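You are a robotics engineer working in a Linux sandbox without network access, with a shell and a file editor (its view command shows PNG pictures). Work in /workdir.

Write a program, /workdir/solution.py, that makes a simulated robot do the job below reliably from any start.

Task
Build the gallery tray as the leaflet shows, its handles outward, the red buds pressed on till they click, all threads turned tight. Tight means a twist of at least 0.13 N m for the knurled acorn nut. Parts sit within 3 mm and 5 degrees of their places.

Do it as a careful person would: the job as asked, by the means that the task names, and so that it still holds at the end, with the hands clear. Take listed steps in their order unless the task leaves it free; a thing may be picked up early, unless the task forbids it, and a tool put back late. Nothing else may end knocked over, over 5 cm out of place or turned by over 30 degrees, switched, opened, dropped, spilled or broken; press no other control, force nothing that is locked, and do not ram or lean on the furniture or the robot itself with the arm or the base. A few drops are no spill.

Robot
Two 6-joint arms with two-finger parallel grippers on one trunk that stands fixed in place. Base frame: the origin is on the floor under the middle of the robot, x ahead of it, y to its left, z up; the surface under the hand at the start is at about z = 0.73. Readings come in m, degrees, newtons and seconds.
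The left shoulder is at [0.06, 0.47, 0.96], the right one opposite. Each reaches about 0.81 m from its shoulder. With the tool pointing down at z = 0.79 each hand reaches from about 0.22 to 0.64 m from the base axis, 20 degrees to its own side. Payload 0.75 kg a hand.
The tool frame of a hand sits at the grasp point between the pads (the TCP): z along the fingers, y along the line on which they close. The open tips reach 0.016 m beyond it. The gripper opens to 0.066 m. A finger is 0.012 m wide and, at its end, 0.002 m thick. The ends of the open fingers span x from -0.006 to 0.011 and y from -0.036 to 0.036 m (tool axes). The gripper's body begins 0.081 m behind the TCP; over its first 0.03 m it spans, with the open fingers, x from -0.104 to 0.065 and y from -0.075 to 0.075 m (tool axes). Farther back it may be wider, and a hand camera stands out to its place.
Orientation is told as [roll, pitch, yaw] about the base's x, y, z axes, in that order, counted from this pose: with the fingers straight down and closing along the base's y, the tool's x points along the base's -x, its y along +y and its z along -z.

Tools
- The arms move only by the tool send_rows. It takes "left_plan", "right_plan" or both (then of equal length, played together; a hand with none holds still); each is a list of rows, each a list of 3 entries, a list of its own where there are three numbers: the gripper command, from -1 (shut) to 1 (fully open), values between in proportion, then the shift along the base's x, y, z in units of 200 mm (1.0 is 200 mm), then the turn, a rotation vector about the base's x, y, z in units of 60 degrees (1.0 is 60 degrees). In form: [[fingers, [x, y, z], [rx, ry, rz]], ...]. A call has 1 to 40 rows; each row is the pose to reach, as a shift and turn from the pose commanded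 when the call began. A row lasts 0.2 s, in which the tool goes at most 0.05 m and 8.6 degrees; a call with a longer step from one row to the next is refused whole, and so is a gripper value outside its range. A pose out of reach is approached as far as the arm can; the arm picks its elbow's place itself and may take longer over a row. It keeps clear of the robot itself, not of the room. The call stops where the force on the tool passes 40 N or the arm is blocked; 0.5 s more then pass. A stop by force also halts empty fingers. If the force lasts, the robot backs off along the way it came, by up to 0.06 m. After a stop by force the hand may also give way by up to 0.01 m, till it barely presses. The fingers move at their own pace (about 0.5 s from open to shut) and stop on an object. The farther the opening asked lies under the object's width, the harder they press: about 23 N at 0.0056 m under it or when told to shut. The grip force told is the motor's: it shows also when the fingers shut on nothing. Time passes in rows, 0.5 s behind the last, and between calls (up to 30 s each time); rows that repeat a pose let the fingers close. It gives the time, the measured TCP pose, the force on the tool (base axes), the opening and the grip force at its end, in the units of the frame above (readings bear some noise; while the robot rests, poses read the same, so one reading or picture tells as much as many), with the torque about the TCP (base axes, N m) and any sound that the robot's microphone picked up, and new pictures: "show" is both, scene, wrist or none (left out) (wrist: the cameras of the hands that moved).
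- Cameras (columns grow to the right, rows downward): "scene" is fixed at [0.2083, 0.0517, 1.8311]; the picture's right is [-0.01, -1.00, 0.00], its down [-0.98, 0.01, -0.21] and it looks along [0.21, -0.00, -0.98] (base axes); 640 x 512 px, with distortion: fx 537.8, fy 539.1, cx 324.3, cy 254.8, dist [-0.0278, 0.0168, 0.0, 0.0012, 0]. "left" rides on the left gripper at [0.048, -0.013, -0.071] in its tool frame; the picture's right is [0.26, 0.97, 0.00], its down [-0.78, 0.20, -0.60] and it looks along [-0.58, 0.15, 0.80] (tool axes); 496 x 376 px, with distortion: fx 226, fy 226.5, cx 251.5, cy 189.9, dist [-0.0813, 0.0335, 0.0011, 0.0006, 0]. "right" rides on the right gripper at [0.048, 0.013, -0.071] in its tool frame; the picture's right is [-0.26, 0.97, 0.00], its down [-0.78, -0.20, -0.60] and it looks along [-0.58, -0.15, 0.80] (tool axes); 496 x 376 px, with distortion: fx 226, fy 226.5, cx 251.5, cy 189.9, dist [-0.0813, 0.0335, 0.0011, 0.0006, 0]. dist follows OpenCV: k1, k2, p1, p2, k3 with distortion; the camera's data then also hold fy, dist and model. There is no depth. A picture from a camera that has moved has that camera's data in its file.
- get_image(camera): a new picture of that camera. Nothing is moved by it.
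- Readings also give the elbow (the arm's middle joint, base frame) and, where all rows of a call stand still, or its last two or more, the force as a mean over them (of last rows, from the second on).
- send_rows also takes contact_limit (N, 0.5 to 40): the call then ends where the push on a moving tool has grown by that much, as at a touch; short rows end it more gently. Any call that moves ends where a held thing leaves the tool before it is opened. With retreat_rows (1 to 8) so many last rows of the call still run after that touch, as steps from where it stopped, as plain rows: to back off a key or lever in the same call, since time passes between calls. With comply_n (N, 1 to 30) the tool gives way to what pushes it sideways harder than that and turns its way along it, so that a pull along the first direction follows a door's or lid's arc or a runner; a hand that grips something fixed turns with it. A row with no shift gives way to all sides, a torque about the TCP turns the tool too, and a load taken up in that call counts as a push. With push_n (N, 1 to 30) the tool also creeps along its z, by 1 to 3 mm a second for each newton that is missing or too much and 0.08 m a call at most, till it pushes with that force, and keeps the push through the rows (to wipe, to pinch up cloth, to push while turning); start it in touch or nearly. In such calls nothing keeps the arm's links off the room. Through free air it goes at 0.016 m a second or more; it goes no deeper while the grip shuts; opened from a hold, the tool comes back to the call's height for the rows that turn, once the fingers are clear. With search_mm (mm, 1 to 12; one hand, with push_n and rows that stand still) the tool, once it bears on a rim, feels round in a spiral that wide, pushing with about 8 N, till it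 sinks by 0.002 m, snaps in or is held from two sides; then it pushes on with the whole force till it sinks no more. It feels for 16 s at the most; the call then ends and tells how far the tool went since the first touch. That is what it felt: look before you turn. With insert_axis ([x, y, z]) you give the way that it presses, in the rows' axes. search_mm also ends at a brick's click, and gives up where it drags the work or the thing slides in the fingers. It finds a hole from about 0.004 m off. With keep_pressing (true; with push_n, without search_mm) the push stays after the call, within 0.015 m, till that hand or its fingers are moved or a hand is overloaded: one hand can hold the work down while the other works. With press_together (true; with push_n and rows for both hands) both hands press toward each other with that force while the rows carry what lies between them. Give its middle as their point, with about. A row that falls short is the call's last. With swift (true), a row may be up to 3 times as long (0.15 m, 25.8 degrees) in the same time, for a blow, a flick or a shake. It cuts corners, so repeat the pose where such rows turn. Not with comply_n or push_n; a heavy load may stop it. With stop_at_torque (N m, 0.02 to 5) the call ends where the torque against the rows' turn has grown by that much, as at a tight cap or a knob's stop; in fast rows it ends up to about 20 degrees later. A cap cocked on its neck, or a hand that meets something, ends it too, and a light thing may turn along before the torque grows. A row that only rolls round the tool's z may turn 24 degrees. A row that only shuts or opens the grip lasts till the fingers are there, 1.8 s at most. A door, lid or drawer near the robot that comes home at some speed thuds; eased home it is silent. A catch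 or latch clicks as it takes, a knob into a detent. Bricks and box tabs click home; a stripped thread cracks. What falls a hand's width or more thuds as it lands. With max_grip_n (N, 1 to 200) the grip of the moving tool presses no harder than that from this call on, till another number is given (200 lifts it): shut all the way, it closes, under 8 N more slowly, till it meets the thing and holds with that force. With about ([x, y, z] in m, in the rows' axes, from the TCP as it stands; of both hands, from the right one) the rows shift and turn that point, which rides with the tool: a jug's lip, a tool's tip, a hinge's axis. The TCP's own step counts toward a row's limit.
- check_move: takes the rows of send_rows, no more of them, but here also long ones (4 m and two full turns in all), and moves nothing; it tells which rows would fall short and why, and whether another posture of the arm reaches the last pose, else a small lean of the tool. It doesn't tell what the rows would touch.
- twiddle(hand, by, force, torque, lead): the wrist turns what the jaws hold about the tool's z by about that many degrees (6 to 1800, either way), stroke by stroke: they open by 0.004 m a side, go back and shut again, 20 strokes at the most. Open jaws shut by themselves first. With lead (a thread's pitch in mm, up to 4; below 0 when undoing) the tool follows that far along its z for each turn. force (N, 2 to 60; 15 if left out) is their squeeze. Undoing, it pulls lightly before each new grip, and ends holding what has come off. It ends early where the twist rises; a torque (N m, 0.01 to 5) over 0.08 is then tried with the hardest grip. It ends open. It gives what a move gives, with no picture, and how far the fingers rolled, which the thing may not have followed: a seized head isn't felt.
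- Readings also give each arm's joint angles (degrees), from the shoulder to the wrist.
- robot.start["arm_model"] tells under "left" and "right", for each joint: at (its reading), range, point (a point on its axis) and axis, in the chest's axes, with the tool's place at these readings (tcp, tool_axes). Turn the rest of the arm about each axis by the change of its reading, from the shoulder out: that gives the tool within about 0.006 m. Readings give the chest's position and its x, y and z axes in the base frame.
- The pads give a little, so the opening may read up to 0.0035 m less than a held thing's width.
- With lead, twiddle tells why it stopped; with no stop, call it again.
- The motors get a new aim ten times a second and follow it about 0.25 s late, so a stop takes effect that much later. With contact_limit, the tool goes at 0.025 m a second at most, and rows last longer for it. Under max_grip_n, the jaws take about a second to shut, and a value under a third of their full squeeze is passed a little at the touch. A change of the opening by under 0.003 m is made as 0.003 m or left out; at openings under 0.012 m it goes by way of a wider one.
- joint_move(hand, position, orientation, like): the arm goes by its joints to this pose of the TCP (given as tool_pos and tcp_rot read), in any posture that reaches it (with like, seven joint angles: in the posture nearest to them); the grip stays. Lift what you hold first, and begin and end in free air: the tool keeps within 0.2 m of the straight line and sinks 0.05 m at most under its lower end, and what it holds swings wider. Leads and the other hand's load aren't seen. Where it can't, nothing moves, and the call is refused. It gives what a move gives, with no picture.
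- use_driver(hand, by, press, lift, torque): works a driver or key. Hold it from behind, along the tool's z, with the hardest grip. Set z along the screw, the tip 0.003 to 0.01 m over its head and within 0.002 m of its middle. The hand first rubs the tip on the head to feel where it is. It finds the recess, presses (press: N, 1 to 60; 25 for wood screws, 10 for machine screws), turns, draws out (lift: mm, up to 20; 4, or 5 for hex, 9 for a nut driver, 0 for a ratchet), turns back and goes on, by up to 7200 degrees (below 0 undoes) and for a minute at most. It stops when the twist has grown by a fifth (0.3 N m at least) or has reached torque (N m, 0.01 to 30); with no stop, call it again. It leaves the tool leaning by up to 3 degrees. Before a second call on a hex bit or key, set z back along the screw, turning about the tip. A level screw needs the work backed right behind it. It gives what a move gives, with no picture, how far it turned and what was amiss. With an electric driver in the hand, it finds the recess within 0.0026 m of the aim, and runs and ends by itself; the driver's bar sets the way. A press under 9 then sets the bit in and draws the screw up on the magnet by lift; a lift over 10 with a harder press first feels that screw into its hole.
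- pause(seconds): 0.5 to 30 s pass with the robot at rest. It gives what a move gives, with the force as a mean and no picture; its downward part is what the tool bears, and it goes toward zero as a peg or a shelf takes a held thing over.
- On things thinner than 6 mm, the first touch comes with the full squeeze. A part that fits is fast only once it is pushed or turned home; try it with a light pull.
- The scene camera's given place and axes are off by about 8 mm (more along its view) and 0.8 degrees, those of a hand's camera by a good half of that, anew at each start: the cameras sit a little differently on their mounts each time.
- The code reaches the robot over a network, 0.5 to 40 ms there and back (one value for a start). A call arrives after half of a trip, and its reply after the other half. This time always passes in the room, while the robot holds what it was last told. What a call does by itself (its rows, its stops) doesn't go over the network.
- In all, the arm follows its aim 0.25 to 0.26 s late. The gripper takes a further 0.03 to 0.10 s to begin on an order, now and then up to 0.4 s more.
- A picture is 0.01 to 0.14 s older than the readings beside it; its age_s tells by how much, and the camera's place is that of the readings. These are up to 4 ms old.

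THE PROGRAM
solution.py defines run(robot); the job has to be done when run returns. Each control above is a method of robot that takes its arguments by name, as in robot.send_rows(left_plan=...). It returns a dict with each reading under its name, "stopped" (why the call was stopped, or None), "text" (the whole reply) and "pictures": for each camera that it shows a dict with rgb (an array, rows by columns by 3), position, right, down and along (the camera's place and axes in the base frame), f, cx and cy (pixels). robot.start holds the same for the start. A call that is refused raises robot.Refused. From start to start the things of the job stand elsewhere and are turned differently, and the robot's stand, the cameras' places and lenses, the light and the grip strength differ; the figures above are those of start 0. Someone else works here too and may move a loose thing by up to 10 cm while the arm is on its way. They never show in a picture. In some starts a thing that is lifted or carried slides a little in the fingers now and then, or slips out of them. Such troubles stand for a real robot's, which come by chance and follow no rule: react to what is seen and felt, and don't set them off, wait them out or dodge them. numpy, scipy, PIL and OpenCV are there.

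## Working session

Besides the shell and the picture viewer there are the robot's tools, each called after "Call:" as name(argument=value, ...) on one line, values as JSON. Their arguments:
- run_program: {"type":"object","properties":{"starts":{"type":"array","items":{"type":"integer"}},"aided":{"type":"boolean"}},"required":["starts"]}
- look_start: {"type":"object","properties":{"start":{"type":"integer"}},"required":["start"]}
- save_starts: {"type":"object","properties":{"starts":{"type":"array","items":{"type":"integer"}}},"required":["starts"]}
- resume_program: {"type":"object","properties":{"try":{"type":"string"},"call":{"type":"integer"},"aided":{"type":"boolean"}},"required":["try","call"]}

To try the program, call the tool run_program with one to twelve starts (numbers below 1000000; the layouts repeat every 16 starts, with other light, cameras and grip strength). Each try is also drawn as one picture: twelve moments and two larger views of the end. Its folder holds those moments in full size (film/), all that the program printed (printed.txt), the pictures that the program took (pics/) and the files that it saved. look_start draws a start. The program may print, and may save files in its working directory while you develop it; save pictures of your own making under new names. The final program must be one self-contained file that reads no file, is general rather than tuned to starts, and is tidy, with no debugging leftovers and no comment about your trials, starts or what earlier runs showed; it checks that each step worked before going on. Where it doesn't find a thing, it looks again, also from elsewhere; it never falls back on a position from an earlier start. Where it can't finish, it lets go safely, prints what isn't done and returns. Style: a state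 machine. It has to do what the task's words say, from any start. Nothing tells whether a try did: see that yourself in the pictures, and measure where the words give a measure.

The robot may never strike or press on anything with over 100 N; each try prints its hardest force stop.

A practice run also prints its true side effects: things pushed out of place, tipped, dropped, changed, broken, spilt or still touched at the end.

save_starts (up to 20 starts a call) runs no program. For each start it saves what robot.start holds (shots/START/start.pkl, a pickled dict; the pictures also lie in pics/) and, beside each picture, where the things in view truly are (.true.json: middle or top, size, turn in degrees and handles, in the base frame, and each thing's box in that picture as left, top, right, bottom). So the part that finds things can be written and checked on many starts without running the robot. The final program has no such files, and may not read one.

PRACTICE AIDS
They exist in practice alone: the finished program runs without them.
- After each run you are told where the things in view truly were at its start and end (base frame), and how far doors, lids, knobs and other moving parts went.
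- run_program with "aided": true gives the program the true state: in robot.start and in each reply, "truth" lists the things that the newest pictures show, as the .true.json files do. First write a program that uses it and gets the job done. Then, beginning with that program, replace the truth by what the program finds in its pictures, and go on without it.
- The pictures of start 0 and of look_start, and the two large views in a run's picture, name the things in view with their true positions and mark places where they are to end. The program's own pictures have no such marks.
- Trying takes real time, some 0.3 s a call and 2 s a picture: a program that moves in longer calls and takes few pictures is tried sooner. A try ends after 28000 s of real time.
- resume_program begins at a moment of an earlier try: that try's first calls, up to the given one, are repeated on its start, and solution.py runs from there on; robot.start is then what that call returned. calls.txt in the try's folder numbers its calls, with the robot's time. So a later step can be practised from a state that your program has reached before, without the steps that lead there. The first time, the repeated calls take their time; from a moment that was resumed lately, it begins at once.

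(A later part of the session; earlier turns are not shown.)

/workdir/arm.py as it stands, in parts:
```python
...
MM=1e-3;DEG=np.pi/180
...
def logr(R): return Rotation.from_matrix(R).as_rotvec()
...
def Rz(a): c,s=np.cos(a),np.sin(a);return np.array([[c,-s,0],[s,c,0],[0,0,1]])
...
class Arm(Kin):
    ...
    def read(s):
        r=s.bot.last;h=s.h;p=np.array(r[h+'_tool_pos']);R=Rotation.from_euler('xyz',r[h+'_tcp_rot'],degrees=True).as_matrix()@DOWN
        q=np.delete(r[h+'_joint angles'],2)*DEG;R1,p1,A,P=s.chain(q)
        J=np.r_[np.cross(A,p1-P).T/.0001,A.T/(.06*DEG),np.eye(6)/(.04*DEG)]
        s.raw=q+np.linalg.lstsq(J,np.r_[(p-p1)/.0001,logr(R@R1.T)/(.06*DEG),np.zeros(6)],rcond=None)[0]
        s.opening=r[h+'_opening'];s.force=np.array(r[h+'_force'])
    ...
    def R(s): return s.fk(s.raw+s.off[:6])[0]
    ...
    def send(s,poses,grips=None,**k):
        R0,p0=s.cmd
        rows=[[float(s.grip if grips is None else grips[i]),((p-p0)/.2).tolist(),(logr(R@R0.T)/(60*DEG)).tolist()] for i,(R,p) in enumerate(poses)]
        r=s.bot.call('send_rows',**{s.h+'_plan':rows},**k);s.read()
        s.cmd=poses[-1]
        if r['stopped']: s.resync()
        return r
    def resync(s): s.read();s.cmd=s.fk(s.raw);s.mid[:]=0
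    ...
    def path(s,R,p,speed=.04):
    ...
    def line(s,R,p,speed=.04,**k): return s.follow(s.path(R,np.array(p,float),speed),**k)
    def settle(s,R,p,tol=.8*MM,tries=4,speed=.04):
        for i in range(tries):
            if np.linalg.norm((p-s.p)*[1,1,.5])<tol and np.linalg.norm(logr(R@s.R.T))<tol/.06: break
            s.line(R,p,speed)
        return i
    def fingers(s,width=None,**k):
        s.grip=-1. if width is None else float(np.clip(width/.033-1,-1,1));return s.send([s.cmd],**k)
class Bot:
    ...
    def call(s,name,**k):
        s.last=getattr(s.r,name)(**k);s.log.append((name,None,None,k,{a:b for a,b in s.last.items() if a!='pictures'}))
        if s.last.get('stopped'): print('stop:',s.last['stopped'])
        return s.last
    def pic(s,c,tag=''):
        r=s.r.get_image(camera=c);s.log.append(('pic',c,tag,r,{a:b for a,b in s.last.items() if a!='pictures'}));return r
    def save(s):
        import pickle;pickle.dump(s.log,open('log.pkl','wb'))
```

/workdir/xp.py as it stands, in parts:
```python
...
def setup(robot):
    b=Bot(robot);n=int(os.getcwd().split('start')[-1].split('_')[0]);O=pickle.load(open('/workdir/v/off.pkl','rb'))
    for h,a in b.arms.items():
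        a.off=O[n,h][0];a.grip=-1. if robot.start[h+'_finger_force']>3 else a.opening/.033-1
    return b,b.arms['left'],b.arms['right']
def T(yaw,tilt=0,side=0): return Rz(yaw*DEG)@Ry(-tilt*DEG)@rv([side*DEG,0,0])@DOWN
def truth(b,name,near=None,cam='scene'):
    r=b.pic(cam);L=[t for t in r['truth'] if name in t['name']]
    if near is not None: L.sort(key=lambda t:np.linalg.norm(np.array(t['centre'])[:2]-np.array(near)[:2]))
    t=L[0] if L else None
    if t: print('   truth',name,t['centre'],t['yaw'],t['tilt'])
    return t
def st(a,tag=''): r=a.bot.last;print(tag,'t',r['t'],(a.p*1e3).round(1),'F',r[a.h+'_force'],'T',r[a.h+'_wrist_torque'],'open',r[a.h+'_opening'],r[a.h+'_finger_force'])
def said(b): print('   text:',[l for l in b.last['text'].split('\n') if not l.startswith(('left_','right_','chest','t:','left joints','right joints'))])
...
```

```bash
cd /workdir; cat runs/016_start16/printed.txt | cut -c1-260; ls runs/016_start16/pics; cat g0.py; cat t4.py t5.py t6.py t7.py; cat mont.py
```

```text
down t 150.2 [382.9  12.7 758.6] F [0.8, -1.3, 2.0] T [0.05, 0.01, 0.03] open 0.0326 0.1
shut t 151.1 [381.7  13.  757.1] F [-3.8, 4.8, 3.1] T [-0.14, -0.07, -0.02] open 0.0166 26.1
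[-1.27  2.03 17.15]
over t 160.3 [494.5 155.7 839.2] F [0.2, 0.4, 0.0] T [0.03, 0.01, 0.04] open 0.0166 25.6
   truth nut [0.496, 0.154, 0.834] 164.0 0
on t 161.9 [495.3 155.9 836. ] F [2.2, -1.8, 8.6] T [0.11, 0.11, 0.0] open 0.0166 25.6
   truth nut [0.496, 0.154, 0.83] 164.0 0
on2 t 163.5 [495.8 155.5 835.9] F [-6.6, 4.0, 9.6] T [0.13, 0.13, 0.03] open 0.0166 26.1
   truth nut [0.497, 0.153, 0.83] 164.0 0
stop: the grip shut on nothing
   text: ['fingers rolled: 140.0', 'strokes: 2', 'stopped: the grip shut on nothing']
tw t 181.2 [495.4 152.1 831.9] F [1.9, -1.6, -0.3] T [-0.03, -0.02, 0.0] open 0.0053 15.9
   truth nut [0.424, 0.126, 0.749] -139.0 122
   truth frame [0.539, 0.041, 0.779] -89.0 0
stop: the grip shut on nothing
   text: ['fingers rolled: 2.0', 'strokes: 2', 'stopped: the grip shut on nothing']
tw t 250.4 [495.6 146.8 813.9] F [-0.5, 1.3, 1.7] T [-0.07, -0.01, -0.01] open 0.0032 15.7
   truth nut [0.424, 0.126, 0.749] -139.0 122
   truth frame [0.538, 0.04, 0.779] -88.0 0
stop: the grip shut on nothing
   text: ['fingers rolled: 0.0', 'strokes: 0', 'stopped: the grip shut on nothing']
tw t 303.9 [496.8 141.9 792.9] F [-1.1, 1.3, 0.9] T [-0.01, -0.02, 0.01] open 0.0 5.8
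   truth nut [0.424, 0.126, 0.749] -139.0 122
   truth frame [0.534, 0.042, 0.779] -86.0 0
131_left.json
131_left.png
134_left.json
134_left.png
144_left.json
144_left.png
145_left.json
145_left.png
148_left.json
148_left.png
150_left.json
150_left.png
153_left.json
153_left.png
154_left.json
154_left.png
157_left.json
157_left.png
158_left.json
158_left.png
161_left.json
161_left.png
162_left.json
162_left.png
import numpy as np, cv2, pickle
from scipy.spatial.transform import Rotation as Rot
from base0 import rpy2R
def rv(w): return cv2.Rodrigues(np.asarray(w,float))[0]
def Rz(d): return rv([0,0,np.radians(d)])
class Cam:
    def __init__(s,p):
        R=np.c_[p['right'],p['down'],p['along']];u,_,v=np.linalg.svd(R);s.R=u@v;s.c=np.array(p['position'],float)
        s.f=np.array([p['f'],p['fy']]);s.pp=np.array([p['cx'],p['cy']]);s.d=np.array(p['dist']);s.rgb=p['rgb']
        s.R0=s.R.copy();s.c0=s.c.copy()
    def pc(s,Q):
        z=np.maximum(Q[...,2],1e-3);x=Q[...,0]/z;y=Q[...,1]/z;r2=np.minimum(x*x+y*y,4);k1,k2,p1,p2,k3=s.d
        g=1+r2*(k1+r2*k2)
        return np.stack([x*g+2*p1*x*y+p2*(r2+2*x*x),y*g+p1*(r2+2*y*y)+2*p2*x*y],-1)*s.f+s.pp
    def proj(s,P): return s.pc((P-s.c)@s.R)
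    def rays(s,uv):
        K=np.array([[s.f[0],0,s.pp[0]],[0,s.f[1],s.pp[1]],[0,0,1]])
        n=cv2.undistortPointsIter(np.asarray(uv,float).reshape(-1,1,2),K,s.d,None,None,(3,20,1e-8)).reshape(-1,2)
        return np.c_[n,np.ones(len(n))]@s.R.T
    def hit(s,uv,z):
        d=s.rays(uv);return s.c+d*((z-s.c[2])/d[:,2])[:,None]
def pics(run):
    out=[]
    for e in pickle.load(open(f'runs/{run}/log.pkl','rb')):
        if e[0]=='pic':
            c=Cam(e[3]['pictures'][e[1]]);c.name=e[1];c.truth=e[3].get('truth');c.st=e[4];c.tag=e[2];out.append(c)
    return out
def ortho(c,z,x0,x1,y0,y1,res):
    X,Y=np.meshgrid(np.arange(x1,x0,-res),np.arange(y1,y0,-res),indexing='ij')
    uv=c.proj(np.stack([X,Y,X*0+z],-1)).astype('f4')
    return cv2.remap(c.rgb,uv[...,0],uv[...,1],cv2.INTER_CUBIC)
from efit import *
import sys,time,glob,os
M=build(G)
OFF={4:(0,.05),2:(0,.05),5:(0,.05),12:(0,.05),7:(.05,0),13:(0,.1)}
def matbody(P):
    t=[t for t in P[0].truth if 'rail' in t['name']] or [t for c in P for t in c.truth if 'rail' in t['name']]
    t=t[0];R=Rz(t['yaw']+90)
    return Body('mat',np.r_[(np.array(t['centre'])+R@[-.066,.297,0])[:2],.74],Rz(t['yaw']))
if __name__=='__main__':
 for run in sys.argv[1:]:
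  P=[c for c in pics(run) if c.name!='scene'];mat=matbody(P);t=time.time()
  for h in('left','right'):
    L=[c for c in P if c.name==h];he=handeye(M,L);Rn,pn=nominal(h)
    for c in L:
        c.he=he;Rt=c.R@Rn.T;pt=c.c-Rt@pn;c.Rt0,c.pt0=Rt,pt;c.R=Rt@he[0];c.c=pt+Rt@he[1];c.mat=mat
        B=truth_bodies(c)+[mat];occ=lambda c:B+fingers(c,True);best=(-1,)
        c1=c.c.copy();R1=c.R.copy()
        for R in coarse(M,c,B,occ(c),6.):
            c.R=R;c.c=c1.copy();q=fit_cam(M,c,B,occ,(5,4,3,2,1.5))
            if q[0]>best[0]: best=(q[0],q[1],c.R,c.c)
        c.q=best[:2] if best[0]>0 else (0,0)
        if best[0]>0: c.R,c.c=best[2:]
        drop(c)
  print(run,time.time()-t,np.percentile([c.q[0] for c in P],[5,25,50,75]).round(2),flush=True)
  pickle.dump(P,open(f'v/{run}.pkl','wb'))
from efit import *
import glob,copy
F=dict(xn=8.6,zn=16.,xf=-.7,zf=15.6,sn=.165,sf=.359,tilt=.1,gap=0.,b0=1.6,bs=.41)
def fpts(F,w):
    P=[];T=[]
    for sg in(1,-1):
        def seg(a,b,n,back=False):
            f=((np.arange(n)+.5)/n)[:,None];q=np.array(a)*(1-f)+np.array(b)*f
            y=F['b0']+F['bs']*(16-q[:,1]) if back else F['gap']+F['tilt']*(16-q[:,1])
            p=np.c_[q[:,0],(y+w*500)*sg,q[:,1]]*MM;P.append(p);T.append(np.tile(unit(p[-1]-p[0]),(n,1)))
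        n=(F['xn'],F['zn']);f=(F['xf'],F['zf'])
        seg(f,(f[0]-50*F['sf'],f[1]-50),30);seg(np.array(n)*.85+np.array(f)*.15,np.array(n)*.15+np.array(f)*.85,10);seg(n,(n[0]+25*F['sn'],n[1]-25),20,True)
    return np.concatenate(P),np.concatenate(T)
sets=[]
for f in sorted(glob.glob('v/00*.pkl'))[1:]:
    P=pickle.load(open(f,'rb'))
    for h in('left','right'):
        L=[c for c in P if c.name==h and c.st[h+'_opening']>.015];L=L[::2][:12];sets.append([h,*L[0].he,L])
        for c in L: prep(c);c.rgb=None;c.gx=c.gx[90:330].astype('f2');c.gy=c.gy[90:330].astype('f2')
keys=list(F);nk=len(keys);N=nk+6*len(sets)
for Lw in(3,3,2,2,1.5,1.5,1.2):
    A=np.zeros((N,N));b=np.zeros(N);A[:nk,:nk]=np.eye(nk)*.01;res=[]
    for i,(h,R,p,L) in enumerate(sets):
        Rn,pn=nominal(h);k=nk+6*i+np.arange(6);pr=np.r_[[1/.004]*3,[1/.006]*3]**2*4;A[k,k]+=pr;b[k]+=pr*np.r_[pn-p,Rot.from_matrix(Rn@R.T).as_rotvec()]
        for c0 in L:
            c=copy.copy(c0);c.gx=c.gx.astype('f4');c.gy=c.gy.astype('f4');c.pp=c.pp-[0,90];c.R,c.c=R,p;w=c.st[h+'_opening'];P,T=fpts(F,w);t=unit(c.proj(P+T*1e-4)-c.proj(P));n=np.c_[t[:,1],-t[:,0]]
            off,ww=match(c,P,n,Lw);res.append(np.where(ww>0,off,np.nan));ww=ww/(1+(off/(.3*Lw))**2);g=grad(c,P,n)
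            J=np.c_[np.array([((fpts({**F,q:F[q]+1e-3},w)[0]-P)*g).sum(1)/1e-3 for q in keys]).T,-g,-np.cross(P-c.c,g)];cols=np.r_[np.arange(nk),k]
            A[np.ix_(cols,cols)]+=J.T@(J*ww[:,None]);b[cols]+=J.T@(ww*off)
    x=np.linalg.solve(A,b)
    for i,q in enumerate(keys): F[q]+=x[i]
    for i,s in enumerate(sets): d=x[nk+6*i:][:6];s[2]=s[2]+d[:3];s[1]=rv(d[3:])@s[1]
    print({k:round(float(v),3) for k,v in F.items()},np.nanmedian(np.abs(res)).round(3))
print(np.nanmedian(res,0)[::3].round(2))
D=np.array([np.r_[(s[2]-nominal(s[0])[1])*1000,np.degrees(Rot.from_matrix(s[1]@nominal(s[0])[0].T).as_rotvec())] for s in sets]);print(D[::2].mean(0).round(2),D[1::2].mean(0).round(2),D.std(0).round(2))
from efit import *
import kin,glob
M=build(G);out={}
for f in sorted(glob.glob('v/00*.pkl')):
    P=pickle.load(open(f,'rb'))
    for h in('left','right'):
        L=[c for c in P if c.name==h];he=handeye(M,L);D=[]
        for i,c in enumerate(L):
            c.he=he
            R,p=tool(c);q=kin.ikn(h,R,p,kin.joints(c.st,h))
            if hasattr(c,'H'): D.append(dict(i=i,q=q,R=c.R,c=c.c,H=c.H,inl=c.q,force=c.st[h+'_force'],t=c.st['t'],Rr=R,pr=p,q0=kin.joints(c.st,h)))
            drop(c)
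        out[f[2:-4],h]=(he,D)
    pickle.dump(P,open(f,'wb'))
pickle.dump(out,open('v/arm.pkl','wb'))
from arm import *
import pickle
from scipy.optimize import least_squares
A=pickle.load(open('v/arm.pkl','rb'));out={}
np.set_printoptions(linewidth=200,suppress=True,precision=2)
for (run,h),(he,D) in A.items():
    D=[d for d in D if d['inl'][0]>.55 and d['inl'][1]>60];K=Kin(h)
    if len(D)<6: continue
    for d in D: C=np.linalg.inv(d['H']+np.diag([1e4]*3+[1e2]*3))+np.diag([.0005**2]*3+[.002**2]*3);d['W']=np.linalg.cholesky(np.linalg.inv(C)).T
    def err(x,d):
        R,p=K.fk(d['q']+x[:6]);c=p+R@he[1]+x[6:];R=R@he[0];return np.r_[d['c']-c,cv2.Rodrigues(d['R']@R.T)[0][:,0]]
    sg=np.r_[[.04]*6,[.004]*3]
    x=least_squares(lambda x:np.r_[np.concatenate([d['W']@err(x*sg,d) for d in D]),x],np.zeros(9),loss='soft_l1').x*sg
    out[int(run.split('start')[1]),h]=(x,he);E=np.array([err(x,d) for d in D])
    if run.endswith(('16','17','t0')): print(run,h,x[:6]/DEG,x[6:]*1e3,np.median(abs(E),0)*np.r_[[1e3]*3,[57.3]*3])
X=np.array([v[0] for v in out.values()])*np.r_[[57.3]*6,[1e3]*3];print(X.std(0));print(np.corrcoef(X.T))
pickle.dump(out,open('v/off.pkl','wb'))
import sys,cv2,numpy as np
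def mont(ims,cols,out,scale=1):
    h=max(i.shape[0] for i in ims);w=max(i.shape[1] for i in ims)
    rows=(len(ims)+cols-1)//cols
    M=np.zeros((rows*h,cols*w,3),np.uint8)
    for k,i in enumerate(ims):
        M[k//cols*h:k//cols*h+i.shape[0],k%cols*w:k%cols*w+i.shape[1]]=i
    if scale!=1: M=cv2.resize(M,None,fx=scale,fy=scale,interpolation=cv2.INTER_AREA if scale<1 else cv2.INTER_CUBIC)
    cv2.imwrite(out,M)
if __name__=='__main__':
    out=sys.argv[1];cols=int(sys.argv[2]);sc=float(sys.argv[3])
    mont([cv2.imread(f) for f in sys.argv[4:]],cols,out,sc)
```

```bash
cd /workdir; tail -n 45 runs/016_start16/calls.txt | cut -c1-110
cat > solution.py <<'E'
import sys; sys.path.insert(0,'/workdir')
from xp import *
def run(robot):
    b,a,r=setup(robot);h='left';R=T(-45)
    S=np.array([.495,.156,.818])
    f=truth(b,'frame',S,h);n=truth(b,'nut',S,h)
    g=a.p-np.array(n['centre'])+[0,0,.012];print('g',g*1e3)
    for d in ([0,0],[0,.001],[-.001,0],[0,-.001],[.001,0]):
        p=S+g+[*d,.003];a.line(R,p+[0,0,.002]);a.settle(R,p,.0004,6);st(a,'over %s'%d);n=truth(b,'nut',S,h)
        a.line(R,p-[0,0,.008],.002);st(a,'on');n=truth(b,'nut',S,h)
    b.save()
E
```

```text
91 128.4 s get_image
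92 129.8 s send_rows
93 130.7 s send_rows
94 132.2 s send_rows
95 132.2 s get_image
96 134.0 s send_rows
97 135.5 s send_rows
98 135.6 s get_image
99 136.9 s send_rows
100 136.9 s get_image
101 139.8 s send_rows
102 141.4 s send_rows
103 143.3 s send_rows
104 144.6 s send_rows
105 145.6 s send_rows
106 146.6 s send_rows
107 147.5 s send_rows
108 148.4 s send_rows
109 148.4 s get_image
110 150.2 s send_rows
111 151.1 s send_rows
112 151.1 s get_image
113 152.7 s send_rows
114 154.6 s send_rows
115 155.7 s send_rows
116 156.7 s send_rows
117 157.6 s send_rows
118 158.5 s send_rows
119 159.4 s send_rows
120 160.3 s send_rows
121 160.4 s get_image
122 160.4 s get_image
123 161.9 s send_rows
124 161.9 s get_image
125 163.5 s send_rows
126 163.5 s get_image
127 181.2 s twiddle
128 181.2 s get_image
129 181.2 s get_image
130 250.4 s twiddle
131 250.4 s get_image
132 250.4 s get_image
133 303.9 s twiddle
134 304.0 s get_image
135 304.0 s get_image
```

Call:
resume_program(try="016_start16", call=122, aided=true)

```text
start 16: the program ran to its end; ended at 203 s after 52 calls; force stops 0; side effects: gt nut2 is still touched; picture: runs/017_start16/film.png
truly, at the start (base frame, m): cast foot frame middle [0.54, 0.045, 0.779], turned -90.0 degrees; chased oblong plate middle [0.54, 0.338, 0.747], turned -90.0 degrees; baluster middle [0.403, 0.175, 0.755], turned -90.0 degrees; baluster middle [0.349, 0.185, 0.755], turned 39.0 degrees; baluster middle [0.427, 0.282, 0.755], turned -90.0 degrees; baluster middle [0.285, 0.18, 0.738], turned 89.0 degrees; baluster middle [0.335, 0.08, 0.755], turned -31.0 degrees; baluster middle [0.349, 0.455, 0.755], turned 113.0 degrees; gallery rail middle [0.54, -0.252, 0.751], turned -90.0 degrees; scroll handle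 middle [0.372, -0.306, 0.756], turned -90.0 degrees; scroll handle middle [0.372, 0.396, 0.756], turned 90.0 degrees; rosette middle [0.391, -0.095, 0.744], turned -135.0 degrees; rosette middle [0.329, 0.135, 0.744], turned -148.0 degrees; knurled acorn nut middle [0.314, -0.144, 0.749], turned 62.0 degrees; knurled acorn nut middle [0.377, -0.253, 0.749], turned -16.0 degrees; knurled acorn nut middle [0.288, -0.021, 0.739], turned -105.0 degrees
truly, at the end (base frame, m): cast foot frame middle [0.541, 0.044, 0.779], turned -90.0 degrees; chased oblong plate middle [0.54, 0.338, 0.747], turned -90.0 degrees; baluster middle [0.403, 0.175, 0.755], turned -90.0 degrees; baluster middle [0.349, 0.185, 0.755], turned 39.0 degrees; baluster middle [0.497, 0.156, 0.777], turned -97.0 degrees; baluster middle [0.285, 0.18, 0.738], turned 89.0 degrees; baluster middle [0.335, 0.08, 0.755], turned -31.0 degrees; baluster middle [0.349, 0.455, 0.755], turned 113.0 degrees; gallery rail middle [0.54, -0.252, 0.751], turned -90.0 degrees; scroll handle middle [0.372, -0.306, 0.756], turned -90.0 degrees; scroll handle middle [0.372, 0.396, 0.756], turned 90.0 degrees; rosette middle [0.391, -0.095, 0.744], turned -135.0 degrees; rosette middle [0.329, 0.135, 0.744], turned -148.0 degrees; knurled acorn nut middle [0.314, -0.144, 0.749], turned 62.0 degrees; knurled acorn nut middle [0.377, -0.253, 0.749], turned -15.0 degrees; knurled acorn nut middle [0.497, 0.156, 0.828], turned 159.0 degrees
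   truth frame [0.54, 0.044, 0.779] -90.0 0
   truth nut [0.496, 0.154, 0.834] 164.0 0
g [-1.46  1.57 17.48]
over [0, 0] t 166.9 [492.8 158.4 838. ] F [-1.6, 0.8, -1.0] T [-0.08, 0.0, -0.02] open 0.0166 25.9
   truth nut [0.494, 0.156, 0.832] 164.0 0
on t 168.7 [494.  157.8 833.3] F [0.0, 1.4, 5.2] T [0.02, 0.15, 0.02] open 0.0166 25.8
   truth nut [0.495, 0.156, 0.828] 163.0 0
over [0, 0.001] t 175.4 [492.6 157.  838.5] F [3.1, -2.5, -1.3] T [0.07, 0.06, 0.07] open 0.0166 25.8
   truth nut [0.494, 0.155, 0.833] 163.0 0
on t 177.3 [493.2 158.5 833.5] F [-3.3, 1.7, 4.9] T [-0.09, 0.11, 0.06] open 0.0166 25.9
   truth nut [0.494, 0.156, 0.828] 163.0 0
over [-0.001, 0] t 184.0 [492.8 158.2 838.5] F [-1.9, 1.7, -1.6] T [0.03, -0.06, 0.06] open 0.0165 25.9
   truth nut [0.494, 0.156, 0.833] 163.0 0
on t 186.0 [493.2 157.9 835.3] F [1.7, -1.7, 8.8] T [0.1, 0.13, -0.01] open 0.0165 26.3
   truth nut [0.494, 0.156, 0.83] 163.0 1
over [0, -0.001] t 193.0 [494.3 156.6 839.4] F [2.9, -2.1, -2.0] T [0.11, 0.04, -0.02] open 0.0165 26.1
   truth nut [0.495, 0.154, 0.834] 159.0 1
on t 194.9 [495.2 158.1 835.3] F [-0.6, 0.2, -0.3] T [0.0, 0.1, -0.02] open 0.0165 25.6
   truth nut [0.496, 0.156, 0.829] 159.0 0
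over [0.001, 0] t 201.4 [494.7 157.7 838.1] F [4.6, -2.9, -7.2] T [0.07, -0.09, -0.05] open 0.0165 26.2
   truth nut [0.496, 0.155, 0.832] 159.0 1
on t 203.2 [495.5 158.2 833.9] F [-0.1, 1.4, -1.0] T [-0.07, 0.17, 0.02] open 0.0165 26.1
   truth nut [0.497, 0.156, 0.828] 159.0 0
```

```bash
cd /workdir; tail -n 4 runs/017_start16/calls.txt
cat > solution.py <<'E'
import sys; sys.path.insert(0,'/workdir')
from xp import *
def run(robot):
    b,a,r=setup(robot);h='left'
    S=np.array([.495,.156,.818]);st(a,'start');print(a.raw/DEG)
    for k in range(4):
        b.call('twiddle',hand=h,by=360 if k==0 else 1080,lead=1.,force=15,torque=.2);a.resync();said(b);st(a,'tw');print(a.raw/DEG);truth(b,'nut',S,h);truth(b,'frame',S,h)
        if b.last['stopped']: break
    b.save()
E
```

```text
171 201.4 s send_rows
172 201.4 s get_image
173 203.2 s send_rows
174 203.2 s get_image
```

Call:
resume_program(try="017_start16", call=174, aided=true)

```text
start 16: the program ran to its end; ended at 388 s after 9 calls; force stops 0; side effects: gt frame is still touched; gt nut2 is still touched; picture: runs/018_start16/film.png
truly, at the start (base frame, m): cast foot frame middle [0.54, 0.045, 0.779], turned -90.0 degrees; chased oblong plate middle [0.54, 0.338, 0.747], turned -90.0 degrees; baluster middle [0.403, 0.175, 0.755], turned -90.0 degrees; baluster middle [0.349, 0.185, 0.755], turned 39.0 degrees; baluster middle [0.427, 0.282, 0.755], turned -90.0 degrees; baluster middle [0.285, 0.18, 0.738], turned 89.0 degrees; baluster middle [0.335, 0.08, 0.755], turned -31.0 degrees; baluster middle [0.349, 0.455, 0.755], turned 113.0 degrees; gallery rail middle [0.54, -0.252, 0.751], turned -90.0 degrees; scroll handle middle [0.372, -0.306, 0.756], turned -90.0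 degrees; scroll handle middle [0.372, 0.396, 0.756], turned 90.0 degrees; rosette middle [0.391, -0.095, 0.744], turned -135.0 degrees; rosette middle [0.329, 0.135, 0.744], turned -148.0 degrees; knurled acorn nut middle [0.314, -0.144, 0.749], turned 62.0 degrees; knurled acorn nut middle [0.377, -0.253, 0.749], turned -16.0 degrees; knurled acorn nut middle [0.288, -0.021, 0.739], turned -105.0 degrees
truly, at the end (base frame, m): cast foot frame middle [0.536, 0.039, 0.779], turned -90.0 degrees; chased oblong plate middle [0.54, 0.338, 0.747], turned -90.0 degrees; baluster middle [0.403, 0.175, 0.755], turned -90.0 degrees; baluster middle [0.349, 0.185, 0.755], turned 39.0 degrees; baluster middle [0.491, 0.152, 0.777], turned -103.0 degrees; baluster middle [0.285, 0.18, 0.738], turned 89.0 degrees; baluster middle [0.335, 0.08, 0.755], turned -31.0 degrees; baluster middle [0.349, 0.455, 0.755], turned 113.0 degrees; gallery rail middle [0.54, -0.252, 0.751], turned -90.0 degrees; scroll handle middle [0.372, -0.306, 0.756], turned -90.0 degrees; scroll handle middle [0.372, 0.396, 0.756], turned 90.0 degrees; rosette middle [0.391, -0.095, 0.744], turned -135.0 degrees; rosette middle [0.329, 0.135, 0.744], turned -148.0 degrees; knurled acorn nut middle [0.314, -0.144, 0.749], turned 62.0 degrees; knurled acorn nut middle [0.377, -0.253, 0.749], turned -15.0 degrees; knurled acorn nut middle [0.491, 0.152, 0.827], turned 18.0 degrees
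start t 203.2 [495.5 158.  834.2] F [-0.4, 1.2, -0.5] T [-0.03, 0.14, 0.04] open 0.0165 25.8
[33.71 44.79 64.2   4.11 72.3  -7.29]
   text: ['fingers rolled: 143.0', 'strokes: 5']
tw t 276.5 [494.8 153.3 805.4] F [-4.2, 2.4, 0.9] T [-0.08, -0.01, -0.02] open 0.0659 0.0
[  34.4    48.01   63.89    3.41   69.89 -175.19]
   truth nut [0.494, 0.156, 0.827] 18.0 0
   truth frame [0.54, 0.044, 0.779] -90.0 0
   text: ['fingers rolled: 3.0', 'strokes: 3']
tw t 341.7 [495.6 151.2 776.3] F [3.9, -0.9, 1.4] T [-0.03, 0.07, 0.05] open 0.0658 0.1
[  34.9    51.84   62.41    2.3    68.5  -174.38]
   truth nut [0.491, 0.152, 0.827] 18.0 0
   truth frame [0.536, 0.039, 0.779] -90.0 0
stop: the grip shut on nothing
   text: ['fingers rolled: 0.0', 'strokes: 0', 'stopped: the grip shut on nothing']
tw t 387.9 [493.5 152.  764.9] F [-0.3, 0.4, 3.6] T [0.06, -0.18, 0.11] open 0.0198 15.0
[  35.18   53.86   60.8     1.71   69.83 -156.1 ]
   truth nut [0.491, 0.152, 0.827] 18.0 0
   truth frame [0.536, 0.039, 0.779] -90.0 0
```

```bash
cd /workdir
cat >> xp.py <<'E'
def roll(a,deg,step=24.,**k):
    R0,p0=a.cmd;n=int(np.ceil(abs(deg)/(step-.2)));ang=np.linspace(0,deg,n+1)[1:]
    r=a.bot.call('send_rows',**{a.h+'_plan':[[float(a.grip),[0,0,0],(R0[:,2]*t/60).tolist()] for t in ang]},**k);a.read()
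    a.cmd=(R0@Rz(deg*DEG),p0)
    if r['stopped']: a.resync()
    return r
E
cat > solution.py <<'E'
import sys; sys.path.insert(0,'/workdir')
from xp import *
def run(robot):
    b,a,r=setup(robot);h='left'
    S=np.array([.495,.156,.818]);st(a,'start');print(a.raw/DEG)
    a.send([a.cmd]);st(a,'same')
    for k in range(7):
        roll(a,a.raw[5]/DEG+160,stop_at_torque=.15);said(b);st(a,'fwd');print(a.raw/DEG);truth(b,'nut',S,h)
        if b.last['stopped']: break
        a.fingers(.028);roll(a,a.raw[5]/DEG-160);st(a,'back');a.fingers();st(a,'shut');truth(b,'nut',S,h)
    truth(b,'frame',S,h)
    b.save()
E
```

```text
(no output)
```

Call:
resume_program(try="017_start16", call=174, aided=true)

```text
start 16: the program ran to its end; ended at 269 s after 44 calls; force stops 0; side effects: gt nut2 is still touched; picture: runs/019_start16/film.png
truly, at the start (base frame, m): cast foot frame middle [0.54, 0.045, 0.779], turned -90.0 degrees; chased oblong plate middle [0.54, 0.338, 0.747], turned -90.0 degrees; baluster middle [0.403, 0.175, 0.755], turned -90.0 degrees; baluster middle [0.349, 0.185, 0.755], turned 39.0 degrees; baluster middle [0.427, 0.282, 0.755], turned -90.0 degrees; baluster middle [0.285, 0.18, 0.738], turned 89.0 degrees; baluster middle [0.335, 0.08, 0.755], turned -31.0 degrees; baluster middle [0.349, 0.455, 0.755], turned 113.0 degrees; gallery rail middle [0.54, -0.252, 0.751], turned -90.0 degrees; scroll handle middle [0.372, -0.306, 0.756], turned -90.0 degrees; scroll handle middle [0.372, 0.396, 0.756], turned 90.0 degrees; rosette middle [0.391, -0.095, 0.744], turned -135.0 degrees; rosette middle [0.329, 0.135, 0.744], turned -148.0 degrees; knurled acorn nut middle [0.314, -0.144, 0.749], turned 62.0 degrees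; knurled acorn nut middle [0.377, -0.253, 0.749], turned -16.0 degrees; knurled acorn nut middle [0.288, -0.021, 0.739], turned -105.0 degrees
truly, at the end (base frame, m): cast foot frame middle [0.538, 0.046, 0.779], turned -90.0 degrees; chased oblong plate middle [0.54, 0.338, 0.747], turned -90.0 degrees; baluster middle [0.403, 0.175, 0.755], turned -90.0 degrees; baluster middle [0.349, 0.185, 0.755], turned 39.0 degrees; baluster middle [0.492, 0.158, 0.777], turned -96.0 degrees; baluster middle [0.285, 0.18, 0.738], turned 89.0 degrees; baluster middle [0.335, 0.08, 0.755], turned -31.0 degrees; baluster middle [0.349, 0.455, 0.755], turned 113.0 degrees; gallery rail middle [0.54, -0.252, 0.751], turned -90.0 degrees; scroll handle middle [0.372, -0.306, 0.756], turned -90.0 degrees; scroll handle middle [0.372, 0.396, 0.756], turned 90.0 degrees; rosette middle [0.391, -0.095, 0.744], turned -135.0 degrees; rosette middle [0.329, 0.135, 0.744], turned -148.0 degrees; knurled acorn nut middle [0.314, -0.144, 0.749], turned 62.0 degrees; knurled acorn nut middle [0.377, -0.253, 0.749], turned -15.0 degrees; knurled acorn nut middle [0.493, 0.158, 0.822], turned -86.0 degrees
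.3] T [-0.08, -0.12, 0.08] open 0.0165 26.0
[  33.5    46.88   60.66    4.81   76.39 -159.49]
   truth nut [0.492, 0.158, 0.826] 51.0 0
back t 219.5 [493.9 158.  833.3] F [-7.8, 4.8, 0.6] T [0.02, 0.0, -0.05] open 0.0285 0.0
shut t 220.4 [494.3 157.1 833.1] F [-2.5, 0.8, 1.1] T [0.08, -0.06, -0.04] open 0.0166 25.9
   truth nut [0.492, 0.158, 0.826] 51.0 0
   text: []
fwd t 225.0 [494.9 158.5 831.8] F [-7.4, 4.3, 0.5] T [-0.13, -0.17, 0.08] open 0.0165 26.0
[  33.48   47.01   60.52    4.71   76.51 -159.68]
   truth nut [0.492, 0.159, 0.826] 96.0 0
back t 229.2 [493.1 156.9 833.3] F [-7.6, 4.0, 1.0] T [0.04, 0.02, -0.07] open 0.0275 0.1
shut t 230.6 [493.4 156.9 833.2] F [-3.1, 2.6, 1.0] T [0.04, -0.11, -0.1] open 0.017 26.3
   truth nut [0.491, 0.158, 0.826] 96.0 0
   text: []
fwd t 234.7 [493.8 157.4 831.4] F [-7.5, 4.0, 0.0] T [-0.08, -0.14, 0.1] open 0.0165 26.3
[  33.58   47.17   60.29    4.91   76.8  -159.29]
   truth nut [0.491, 0.158, 0.825] 141.0 0
back t 239.1 [494.1 157.6 833.3] F [-6.4, 5.4, -0.4] T [0.03, -0.06, -0.08] open 0.0275 0.1
shut t 240.0 [493.7 157.5 833.3] F [-2.5, 1.7, 1.9] T [0.07, 0.01, -0.07] open 0.017 26.0
   truth nut [0.492, 0.158, 0.825] 141.0 0
   text: []
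fwd t 244.6 [495.3 158.6 832.2] F [-6.8, 3.4, 0.2] T [-0.04, -0.11, 0.15] open 0.017 26.0
[  33.42   47.03   60.39    4.78   76.58 -159.31]
   truth nut [0.493, 0.159, 0.824] -176.0 0
back t 248.8 [493.4 157.1 833.1] F [-7.9, 5.8, 0.5] T [0.03, -0.05, -0.09] open 0.028 0.0
shut t 249.8 [493.7 157.4 832.9] F [-4.3, 3.9, 0.9] T [0.06, -0.08, -0.05] open 0.0173 25.9
   truth nut [0.492, 0.158, 0.824] -176.0 0
   text: []
fwd t 253.9 [494.8 157.9 831.7] F [-7.6, 4.6, -0.3] T [-0.04, -0.11, 0.1] open 0.017 26.0
[  33.51   47.19   60.18    4.81   76.8  -159.48]
   truth nut [0.493, 0.158, 0.823] -128.0 0
back t 258.2 [494.3 157.2 833.6] F [-2.8, 1.1, 0.9] T [0.07, 0.03, -0.07] open 0.0278 0.0
shut t 259.1 [494.5 156.9 833.6] F [-5.4, 3.6, -0.1] T [-0.08, -0.1, -0.07] open 0.017 25.7
   truth nut [0.493, 0.158, 0.823] -128.0 0
   text: []
fwd t 263.3 [495.1 157.8 832.2] F [-6.5, 3.9, 0.6] T [-0.1, -0.09, 0.1] open 0.017 26.0
[  33.52   47.13   60.2     4.73   76.7  -159.2 ]
   truth nut [0.493, 0.158, 0.822] -86.0 0
back t 267.5 [493.8 157.2 833.7] F [-3.8, 3.4, 0.5] T [0.08, 0.0, -0.05] open 0.028 0.0
shut t 268.5 [494.2 157.  833.6] F [-1.8, 0.8, 1.8] T [0.12, 0.01, -0.09] open 0.0173 26.0
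   truth nut [0.493, 0.158, 0.822] -86.0 0
   truth frame [0.538, 0.046, 0.779] -90.0 0
```

```bash
cd /workdir; head -n 12 runs/019_start16/printed.txt | cut -c1-200; tail -n 2 runs/019_start16/calls.txt
cat > solution.py <<'E'
import sys; sys.path.insert(0,'/workdir')
from xp import *
def run(robot):
    b,a,r=setup(robot);h='left'
    S=np.array([.495,.156,.818]);st(a,'start');print(a.raw/DEG)
    for k in range(4):
        roll(a,a.raw[5]/DEG+160,stop_at_torque=.15);said(b);st(a,'fwd');print(a.raw/DEG);truth(b,'nut',S,h)
        if b.last['stopped']: break
        a.fingers(.028);roll(a,a.raw[5]/DEG-160);a.fingers();st(a,'shut')
    truth(b,'frame',S,h);b.call('pause',seconds=.5);st(a,'pause')
    b.save()
E
```

```text
start t 203.2 [495.6 157.9 834.1] F [0.3, 0.4, 0.4] T [-0.04, 0.1, -0.02] open 0.0165 25.5
[33.71 44.82 64.18  4.11 72.27 -7.29]
same t 203.9 [495.6 158.  833.8] F [-0.2, -0.4, -1.2] T [-0.04, 0.16, 0.01] open 0.0165 25.6
   text: []
fwd t 205.9 [494.5 156.4 833.3] F [-6.1, 2.5, -1.9] T [-0.02, -0.06, 0.1] open 0.0165 25.8
[  33.62   46.9    60.4     4.9    76.5  -159.48]
   truth nut [0.491, 0.157, 0.827] 7.0 0
back t 210.2 [494.2 157.7 834. ] F [-8.7, 6.1, -0.1] T [0.0, -0.08, -0.07] open 0.0285 0.0
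shut t 211.1 [493.9 157.3 833.9] F [-2.6, 0.9, 2.2] T [0.09, 0.01, -0.07] open 0.0166 26.4
   truth nut [0.492, 0.158, 0.827] 7.0 0
   text: []
fwd t 215.2 [494.6 158.1 832.3] F [-6.7, 3.7, 0.3] T [-0.08, -0.12, 0.08] open 0.0165 26.0
217 268.5 s get_image
218 268.5 s get_image
```

Call:
resume_program(try="019_start16", call=218, aided=true)

```text
start 16: the program ran to its end; ended at 274 s after 4 calls; force stops 0; side effects: gt nut2 is still touched; picture: runs/020_start16/film.png
truly, at the start (base frame, m): cast foot frame middle [0.54, 0.045, 0.779], turned -90.0 degrees; chased oblong plate middle [0.54, 0.338, 0.747], turned -90.0 degrees; baluster middle [0.403, 0.175, 0.755], turned -90.0 degrees; baluster middle [0.349, 0.185, 0.755], turned 39.0 degrees; baluster middle [0.427, 0.282, 0.755], turned -90.0 degrees; baluster middle [0.285, 0.18, 0.738], turned 89.0 degrees; baluster middle [0.335, 0.08, 0.755], turned -31.0 degrees; baluster middle [0.349, 0.455, 0.755], turned 113.0 degrees; gallery rail middle [0.54, -0.252, 0.751], turned -90.0 degrees; scroll handle middle [0.372, -0.306, 0.756], turned -90.0 degrees; scroll handle middle [0.372, 0.396, 0.756], turned 90.0 degrees; rosette middle [0.391, -0.095, 0.744], turned -135.0 degrees; rosette middle [0.329, 0.135, 0.744], turned -148.0 degrees; knurled acorn nut middle [0.314, -0.144, 0.749], turned 62.0 degrees; knurled acorn nut middle [0.377, -0.253, 0.749], turned -16.0 degrees; knurled acorn nut middle [0.288, -0.021, 0.739], turned -105.0 degrees
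truly, at the end (base frame, m): cast foot frame middle [0.545, 0.038, 0.779], turned -92.0 degrees; chased oblong plate middle [0.54, 0.338, 0.747], turned -90.0 degrees; baluster middle [0.403, 0.175, 0.755], turned -90.0 degrees; baluster middle [0.349, 0.185, 0.755], turned 39.0 degrees; baluster middle [0.504, 0.152, 0.777], turned -98.0 degrees; baluster middle [0.285, 0.18, 0.738], turned 89.0 degrees; baluster middle [0.335, 0.08, 0.755], turned -31.0 degrees; baluster middle [0.349, 0.455, 0.755], turned 113.0 degrees; gallery rail middle [0.54, -0.252, 0.751], turned -90.0 degrees; scroll handle middle [0.372, -0.306, 0.756], turned -90.0 degrees; scroll handle middle [0.372, 0.396, 0.756], turned 90.0 degrees; rosette middle [0.391, -0.095, 0.744], turned -135.0 degrees; rosette middle [0.329, 0.135, 0.744], turned -148.0 degrees; knurled acorn nut middle [0.314, -0.144, 0.749], turned 62.0 degrees; knurled acorn nut middle [0.377, -0.253, 0.749], turned -15.0 degrees; knurled acorn nut middle [0.504, 0.152, 0.822], turned 159.0 degrees
start t 268.5 [494.2 157.  833.9] F [-2.7, 1.8, 2.1] T [0.12, 0.0, -0.09] open 0.0173 25.8
[ 34.09  46.96  60.19   3.51  76.92 160.09]
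stop: stopped in row 9 (left hand): the held thing left the tool; the commanded pose is now the measured one
   text: ['stopped in row 9 (left hand): the held thing left the tool; the commanded pose is now the measured one']
fwd t 272.4 [497.6 162.5 834.6] F [-3.1, 1.3, -0.1] T [-0.01, -0.07, -0.01] open 0.0 20.2
[ 33.59  49.31  55.69   2.99  81.88 -28.19]
   truth nut [0.504, 0.152, 0.822] 159.0 0
   truth frame [0.545, 0.038, 0.779] -92.0 0
pause t 273.5 [497.6 162.5 834.6] F [-2.5, 2.1, -0.2] T [0.01, -0.02, -0.04] open 0.0 20.3
```

```bash
cd /workdir; cat > solution.py <<'E'
import sys; sys.path.insert(0,'/workdir')
from xp import *
def run(robot):
    b,a,r=setup(robot);h='left'
    S=np.array([.495,.156,.818]);a.fingers(.028);R=a.R;print(logr(R@T(0).T)/DEG,R[:,2]);y=np.degrees(np.arctan2(-R[0,1],R[1,1]));R=T(y)
    a.line(R,[.4925,.158,.8275],.003);a.settle(R,np.array([.4925,.158,.8275]),.0005,4);st(a,'low');a.fingers();st(a,'shut');truth(b,'nut',S,h)
    roll(a,85);st(a,'85');truth(b,'nut',S,h)
    for k in range(14):
        roll(a,8);st(a,'q6 %.1f'%(a.raw[5]/DEG));n=truth(b,'nut',S,h)
        if 'sound' in b.last['text'] or b.last['stopped']: said(b)
    truth(b,'frame',S,h);b.call('pause',seconds=.5);st(a,'pause');print(b.last['text'])
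    b.save()
E
```

```text
(no output)
```

Call:
resume_program(try="019_start16", call=218, aided=true)

```text
start 16: the program ran to its end; ended at 289 s after 40 calls; force stops 0; side effects: gt nut2 is still touched; picture: runs/021_start16/film.png
truly, at the start (base frame, m): cast foot frame middle [0.54, 0.045, 0.779], turned -90.0 degrees; chased oblong plate middle [0.54, 0.338, 0.747], turned -90.0 degrees; baluster middle [0.403, 0.175, 0.755], turned -90.0 degrees; baluster middle [0.349, 0.185, 0.755], turned 39.0 degrees; baluster middle [0.427, 0.282, 0.755], turned -90.0 degrees; baluster middle [0.285, 0.18, 0.738], turned 89.0 degrees; baluster middle [0.335, 0.08, 0.755], turned -31.0 degrees; baluster middle [0.349, 0.455, 0.755], turned 113.0 degrees; gallery rail middle [0.54, -0.252, 0.751], turned -90.0 degrees; scroll handle middle [0.372, -0.306, 0.756], turned -90.0 degrees; scroll handle middle [0.372, 0.396, 0.756], turned 90.0 degrees; rosette middle [0.391, -0.095, 0.744], turned -135.0 degrees; rosette middle [0.329, 0.135, 0.744], turned -148.0 degrees; knurled acorn nut middle [0.314, -0.144, 0.749], turned 62.0 degrees; knurled acorn nut middle [0.377, -0.253, 0.749], turned -16.0 degrees; knurled acorn nut middle [0.288, -0.021, 0.739], turned -105.0 degrees
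truly, at the end (base frame, m): cast foot frame middle [0.538, 0.046, 0.779], turned -90.0 degrees; chased oblong plate middle [0.54, 0.338, 0.747], turned -90.0 degrees; baluster middle [0.403, 0.175, 0.755], turned -90.0 degrees; baluster middle [0.349, 0.185, 0.755], turned 39.0 degrees; baluster middle [0.493, 0.159, 0.777], turned -97.0 degrees; baluster middle [0.285, 0.18, 0.738], turned 89.0 degrees; baluster middle [0.335, 0.08, 0.755], turned -31.0 degrees; baluster middle [0.349, 0.455, 0.755], turned 113.0 degrees; gallery rail middle [0.54, -0.252, 0.751], turned -90.0 degrees; scroll handle middle [0.372, -0.306, 0.756], turned -90.0 degrees; scroll handle middle [0.372, 0.396, 0.756], turned 90.0 degrees; rosette middle [0.391, -0.095, 0.744], turned -135.0 degrees; rosette middle [0.329, 0.135, 0.744], turned -148.0 degrees; knurled acorn nut middle [0.314, -0.144, 0.749], turned 62.0 degrees; knurled acorn nut middle [0.377, -0.253, 0.749], turned -15.0 degrees; knurled acorn nut middle [0.493, 0.159, 0.822], turned 161.0 degrees
-1.8, 1.9] T [0.05, 0.03, 0.23] open 0.0166 25.8
   truth nut [0.49, 0.158, 0.822] 172.0 0
q6 43.0 t 280.0 [493.6 158.6 827.4] F [-4.1, 1.5, 0.2] T [0.01, -0.07, 0.29] open 0.0166 26.3
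   truth nut [0.49, 0.158, 0.822] 165.0 0
q6 35.3 t 280.7 [493.5 158.7 827.4] F [-1.4, 0.5, 1.2] T [-0.06, 0.0, 0.36] open 0.017 26.7
   truth nut [0.49, 0.159, 0.822] 162.0 0
q6 27.0 t 281.6 [492.7 158.9 827.4] F [-5.5, 2.7, 1.9] T [-0.03, -0.11, 0.28] open 0.0174 26.0
   truth nut [0.49, 0.159, 0.822] 162.0 0
q6 19.2 t 282.4 [492.3 158.8 827.4] F [-5.9, 2.6, 1.1] T [-0.12, 0.02, 0.22] open 0.0178 26.5
   truth nut [0.49, 0.159, 0.822] 162.0 0
q6 11.2 t 283.2 [492.  159.1 827.3] F [-8.1, 4.1, 1.1] T [-0.05, -0.06, 0.21] open 0.0176 26.0
   truth nut [0.49, 0.159, 0.822] 162.0 0
q6 3.4 t 283.9 [491.7 159.1 827.2] F [-7.0, 4.4, -0.3] T [-0.07, -0.07, 0.07] open 0.0171 25.5
   truth nut [0.49, 0.159, 0.822] 162.0 0
q6 -4.5 t 284.7 [492.1 158.8 827.1] F [-6.3, 1.6, 1.8] T [0.02, -0.09, 0.24] open 0.0166 26.0
   truth nut [0.49, 0.159, 0.822] 162.0 0
q6 -12.1 t 285.4 [491.6 159.4 827.3] F [-8.7, 4.8, 0.3] T [0.01, -0.09, 0.33] open 0.017 26.0
   truth nut [0.49, 0.159, 0.822] 162.0 0
q6 -20.3 t 286.2 [491.8 160.5 827.4] F [-6.1, 3.6, 4.1] T [0.01, -0.12, 0.27] open 0.0174 26.5
   truth nut [0.491, 0.159, 0.822] 161.0 0
q6 -28.2 t 286.9 [492.2 162.1 827.2] F [-3.5, 2.9, 0.2] T [0.05, -0.01, 0.12] open 0.0171 26.1
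   truth nut [0.492, 0.159, 0.822] 161.0 0
q6 -36.2 t 287.7 [493.8 163.1 826.9] F [-1.6, 2.4, 5.1] T [0.02, -0.19, 0.1] open 0.0163 26.2
   truth nut [0.493, 0.159, 0.822] 161.0 0
   truth frame [0.538, 0.046, 0.779] -90.0 0
pause t 288.8 [493.8 163.1 826.9] F [-3.0, 2.9, 4.7] T [0.06, -0.11, 0.1] open 0.0163 26.1
t: 288.8
left_tool_pos: [0.4939, 0.1677, 0.8269]
left_tcp_rot: [-5.3, 1.9, -69.1]
left_force: [-3.0, 2.9, 4.7]
left_mean force: [-3.11, 2.19, 4.42]
left_wrist_torque: [0.06, -0.11, 0.1]
left_opening: 0.0163
left_finger_force: 26.1
left_joint angles: [33.7, 47.1, 0.0, 61.4, 3.3, 76.3, -36.3]
left_elbow: [0.2771, 0.326, 1.121]
right_tool_pos: [0.3042, -0.3482, 0.9627]
right_tcp_rot: [1.6, -1.4, 0.3]
right_force: [-0.1, 0.4, -0.1]
right_mean force: [0.09, 0.19, -0.2]
right_wrist_torque: [-0.01, -0.01, -0.01]
right_opening: 0.0318
right_finger_force: 0.2
right_joint angles: [25.9, -14.2, 0.0, 124.3, 0.9, 68.0, 25.2]
right_elbow: [0.0458, -0.477, 1.265]
chest position: [-0.0002, -0.0002, 0.9601]
chest axes: [[1.0, 0.0, 0.0002], [0.0, 1.0, 0.0], [-0.0002, 0.0, 1.0]]
```

```bash
cd /workdir; head -n 16 runs/021_start16/printed.txt | cut -c1-170
```

```text
[  3.5   -1.08 122.17] [-0.04  0.04 -1.  ]
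low t 274.7 [491.1 158.9 827.7] F [-6.7, 4.1, 0.2] T [-0.03, -0.09, 0.09] open 0.0282 0.1
shut t 275.6 [491.6 158.9 827.7] F [-1.3, 0.5, 2.6] T [0.12, 0.0, 0.06] open 0.0166 26.2
   truth nut [0.492, 0.157, 0.822] -83.0 0
85 t 277.0 [493.4 158.8 827.5] F [-6.2, 4.1, 0.0] T [-0.16, -0.3, 0.09] open 0.0166 25.8
   truth nut [0.491, 0.157, 0.822] -166.0 0
q6 66.9 t 277.7 [493.4 158.6 827.4] F [-4.6, 2.2, 0.5] T [0.02, -0.06, 0.11] open 0.0166 25.4
   truth nut [0.49, 0.158, 0.822] -173.0 0
q6 58.7 t 278.5 [493.6 158.3 827.3] F [-6.4, 3.2, 0.5] T [-0.15, -0.21, 0.17] open 0.0166 26.5
   truth nut [0.49, 0.158, 0.822] 179.0 0
q6 50.8 t 279.2 [493.8 158.3 827.4] F [1.2, -1.8, 1.9] T [0.05, 0.03, 0.23] open 0.0166 25.8
   truth nut [0.49, 0.158, 0.822] 172.0 0
q6 43.0 t 280.0 [493.6 158.6 827.4] F [-4.1, 1.5, 0.2] T [0.01, -0.07, 0.29] open 0.0166 26.3
   truth nut [0.49, 0.158, 0.822] 165.0 0
q6 35.3 t 280.7 [493.5 158.7 827.4] F [-1.4, 0.5, 1.2] T [-0.06, 0.0, 0.36] open 0.017 26.7
   truth nut [0.49, 0.159, 0.822] 162.0 0
```

```bash
cd /workdir; tail -n 1 runs/021_start16/calls.txt
cat > solution.py <<'E'
import sys; sys.path.insert(0,'/workdir')
from xp import *
def run(robot):
    b,a,r=setup(robot);h='left';R=T(-45)
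    a.fingers(.033);a.line(a.R,a.p+[0,0,.05]);a.line(R,[.39,.30,.84]);n=truth(b,'bud',[.39,.3],h)
    c=np.array(n['centre']) if n else np.array([.39,.30,.75])
    p=np.r_[c[:2],.7585];a.line(R,p+[0,0,.025]);a.settle(R,p+[0,0,.025]);b.pic(h);a.line(R,p,.008);st(a,'down');a.fingers();st(a,'shut');n=truth(b,'bud',c,h)
    a.line(R,p+[0,0,.11]);S=np.array([.466,.046,.8155]);p=S+[0,0,.018+.004];a.line(R,p+[0,0,.02]);a.settle(R,p,.0005,3)
    f=truth(b,'frame',S,h);S[:2]=np.array(f['centre'][:2])+[-.072,0]
    for k in range(3):
        n=truth(b,'bud',S,h)
        if not n: break
        e=S-np.array(n['centre'])+[0,0,.013];print(e*1e3)
        if abs(e[:2]).max()<.0006: break
        a.line(R,a.p+e)
    p=a.p
    for dz in (5,8,11,14,18,22,26):
        a.line(R,p-[0,0,dz*MM],.003);st(a,'dz %d'%dz);said(b);truth(b,'bud',S,h)
        if 'click' in b.last['text']: break
    b.save()
E
```

```text
258 288.8 s pause
```

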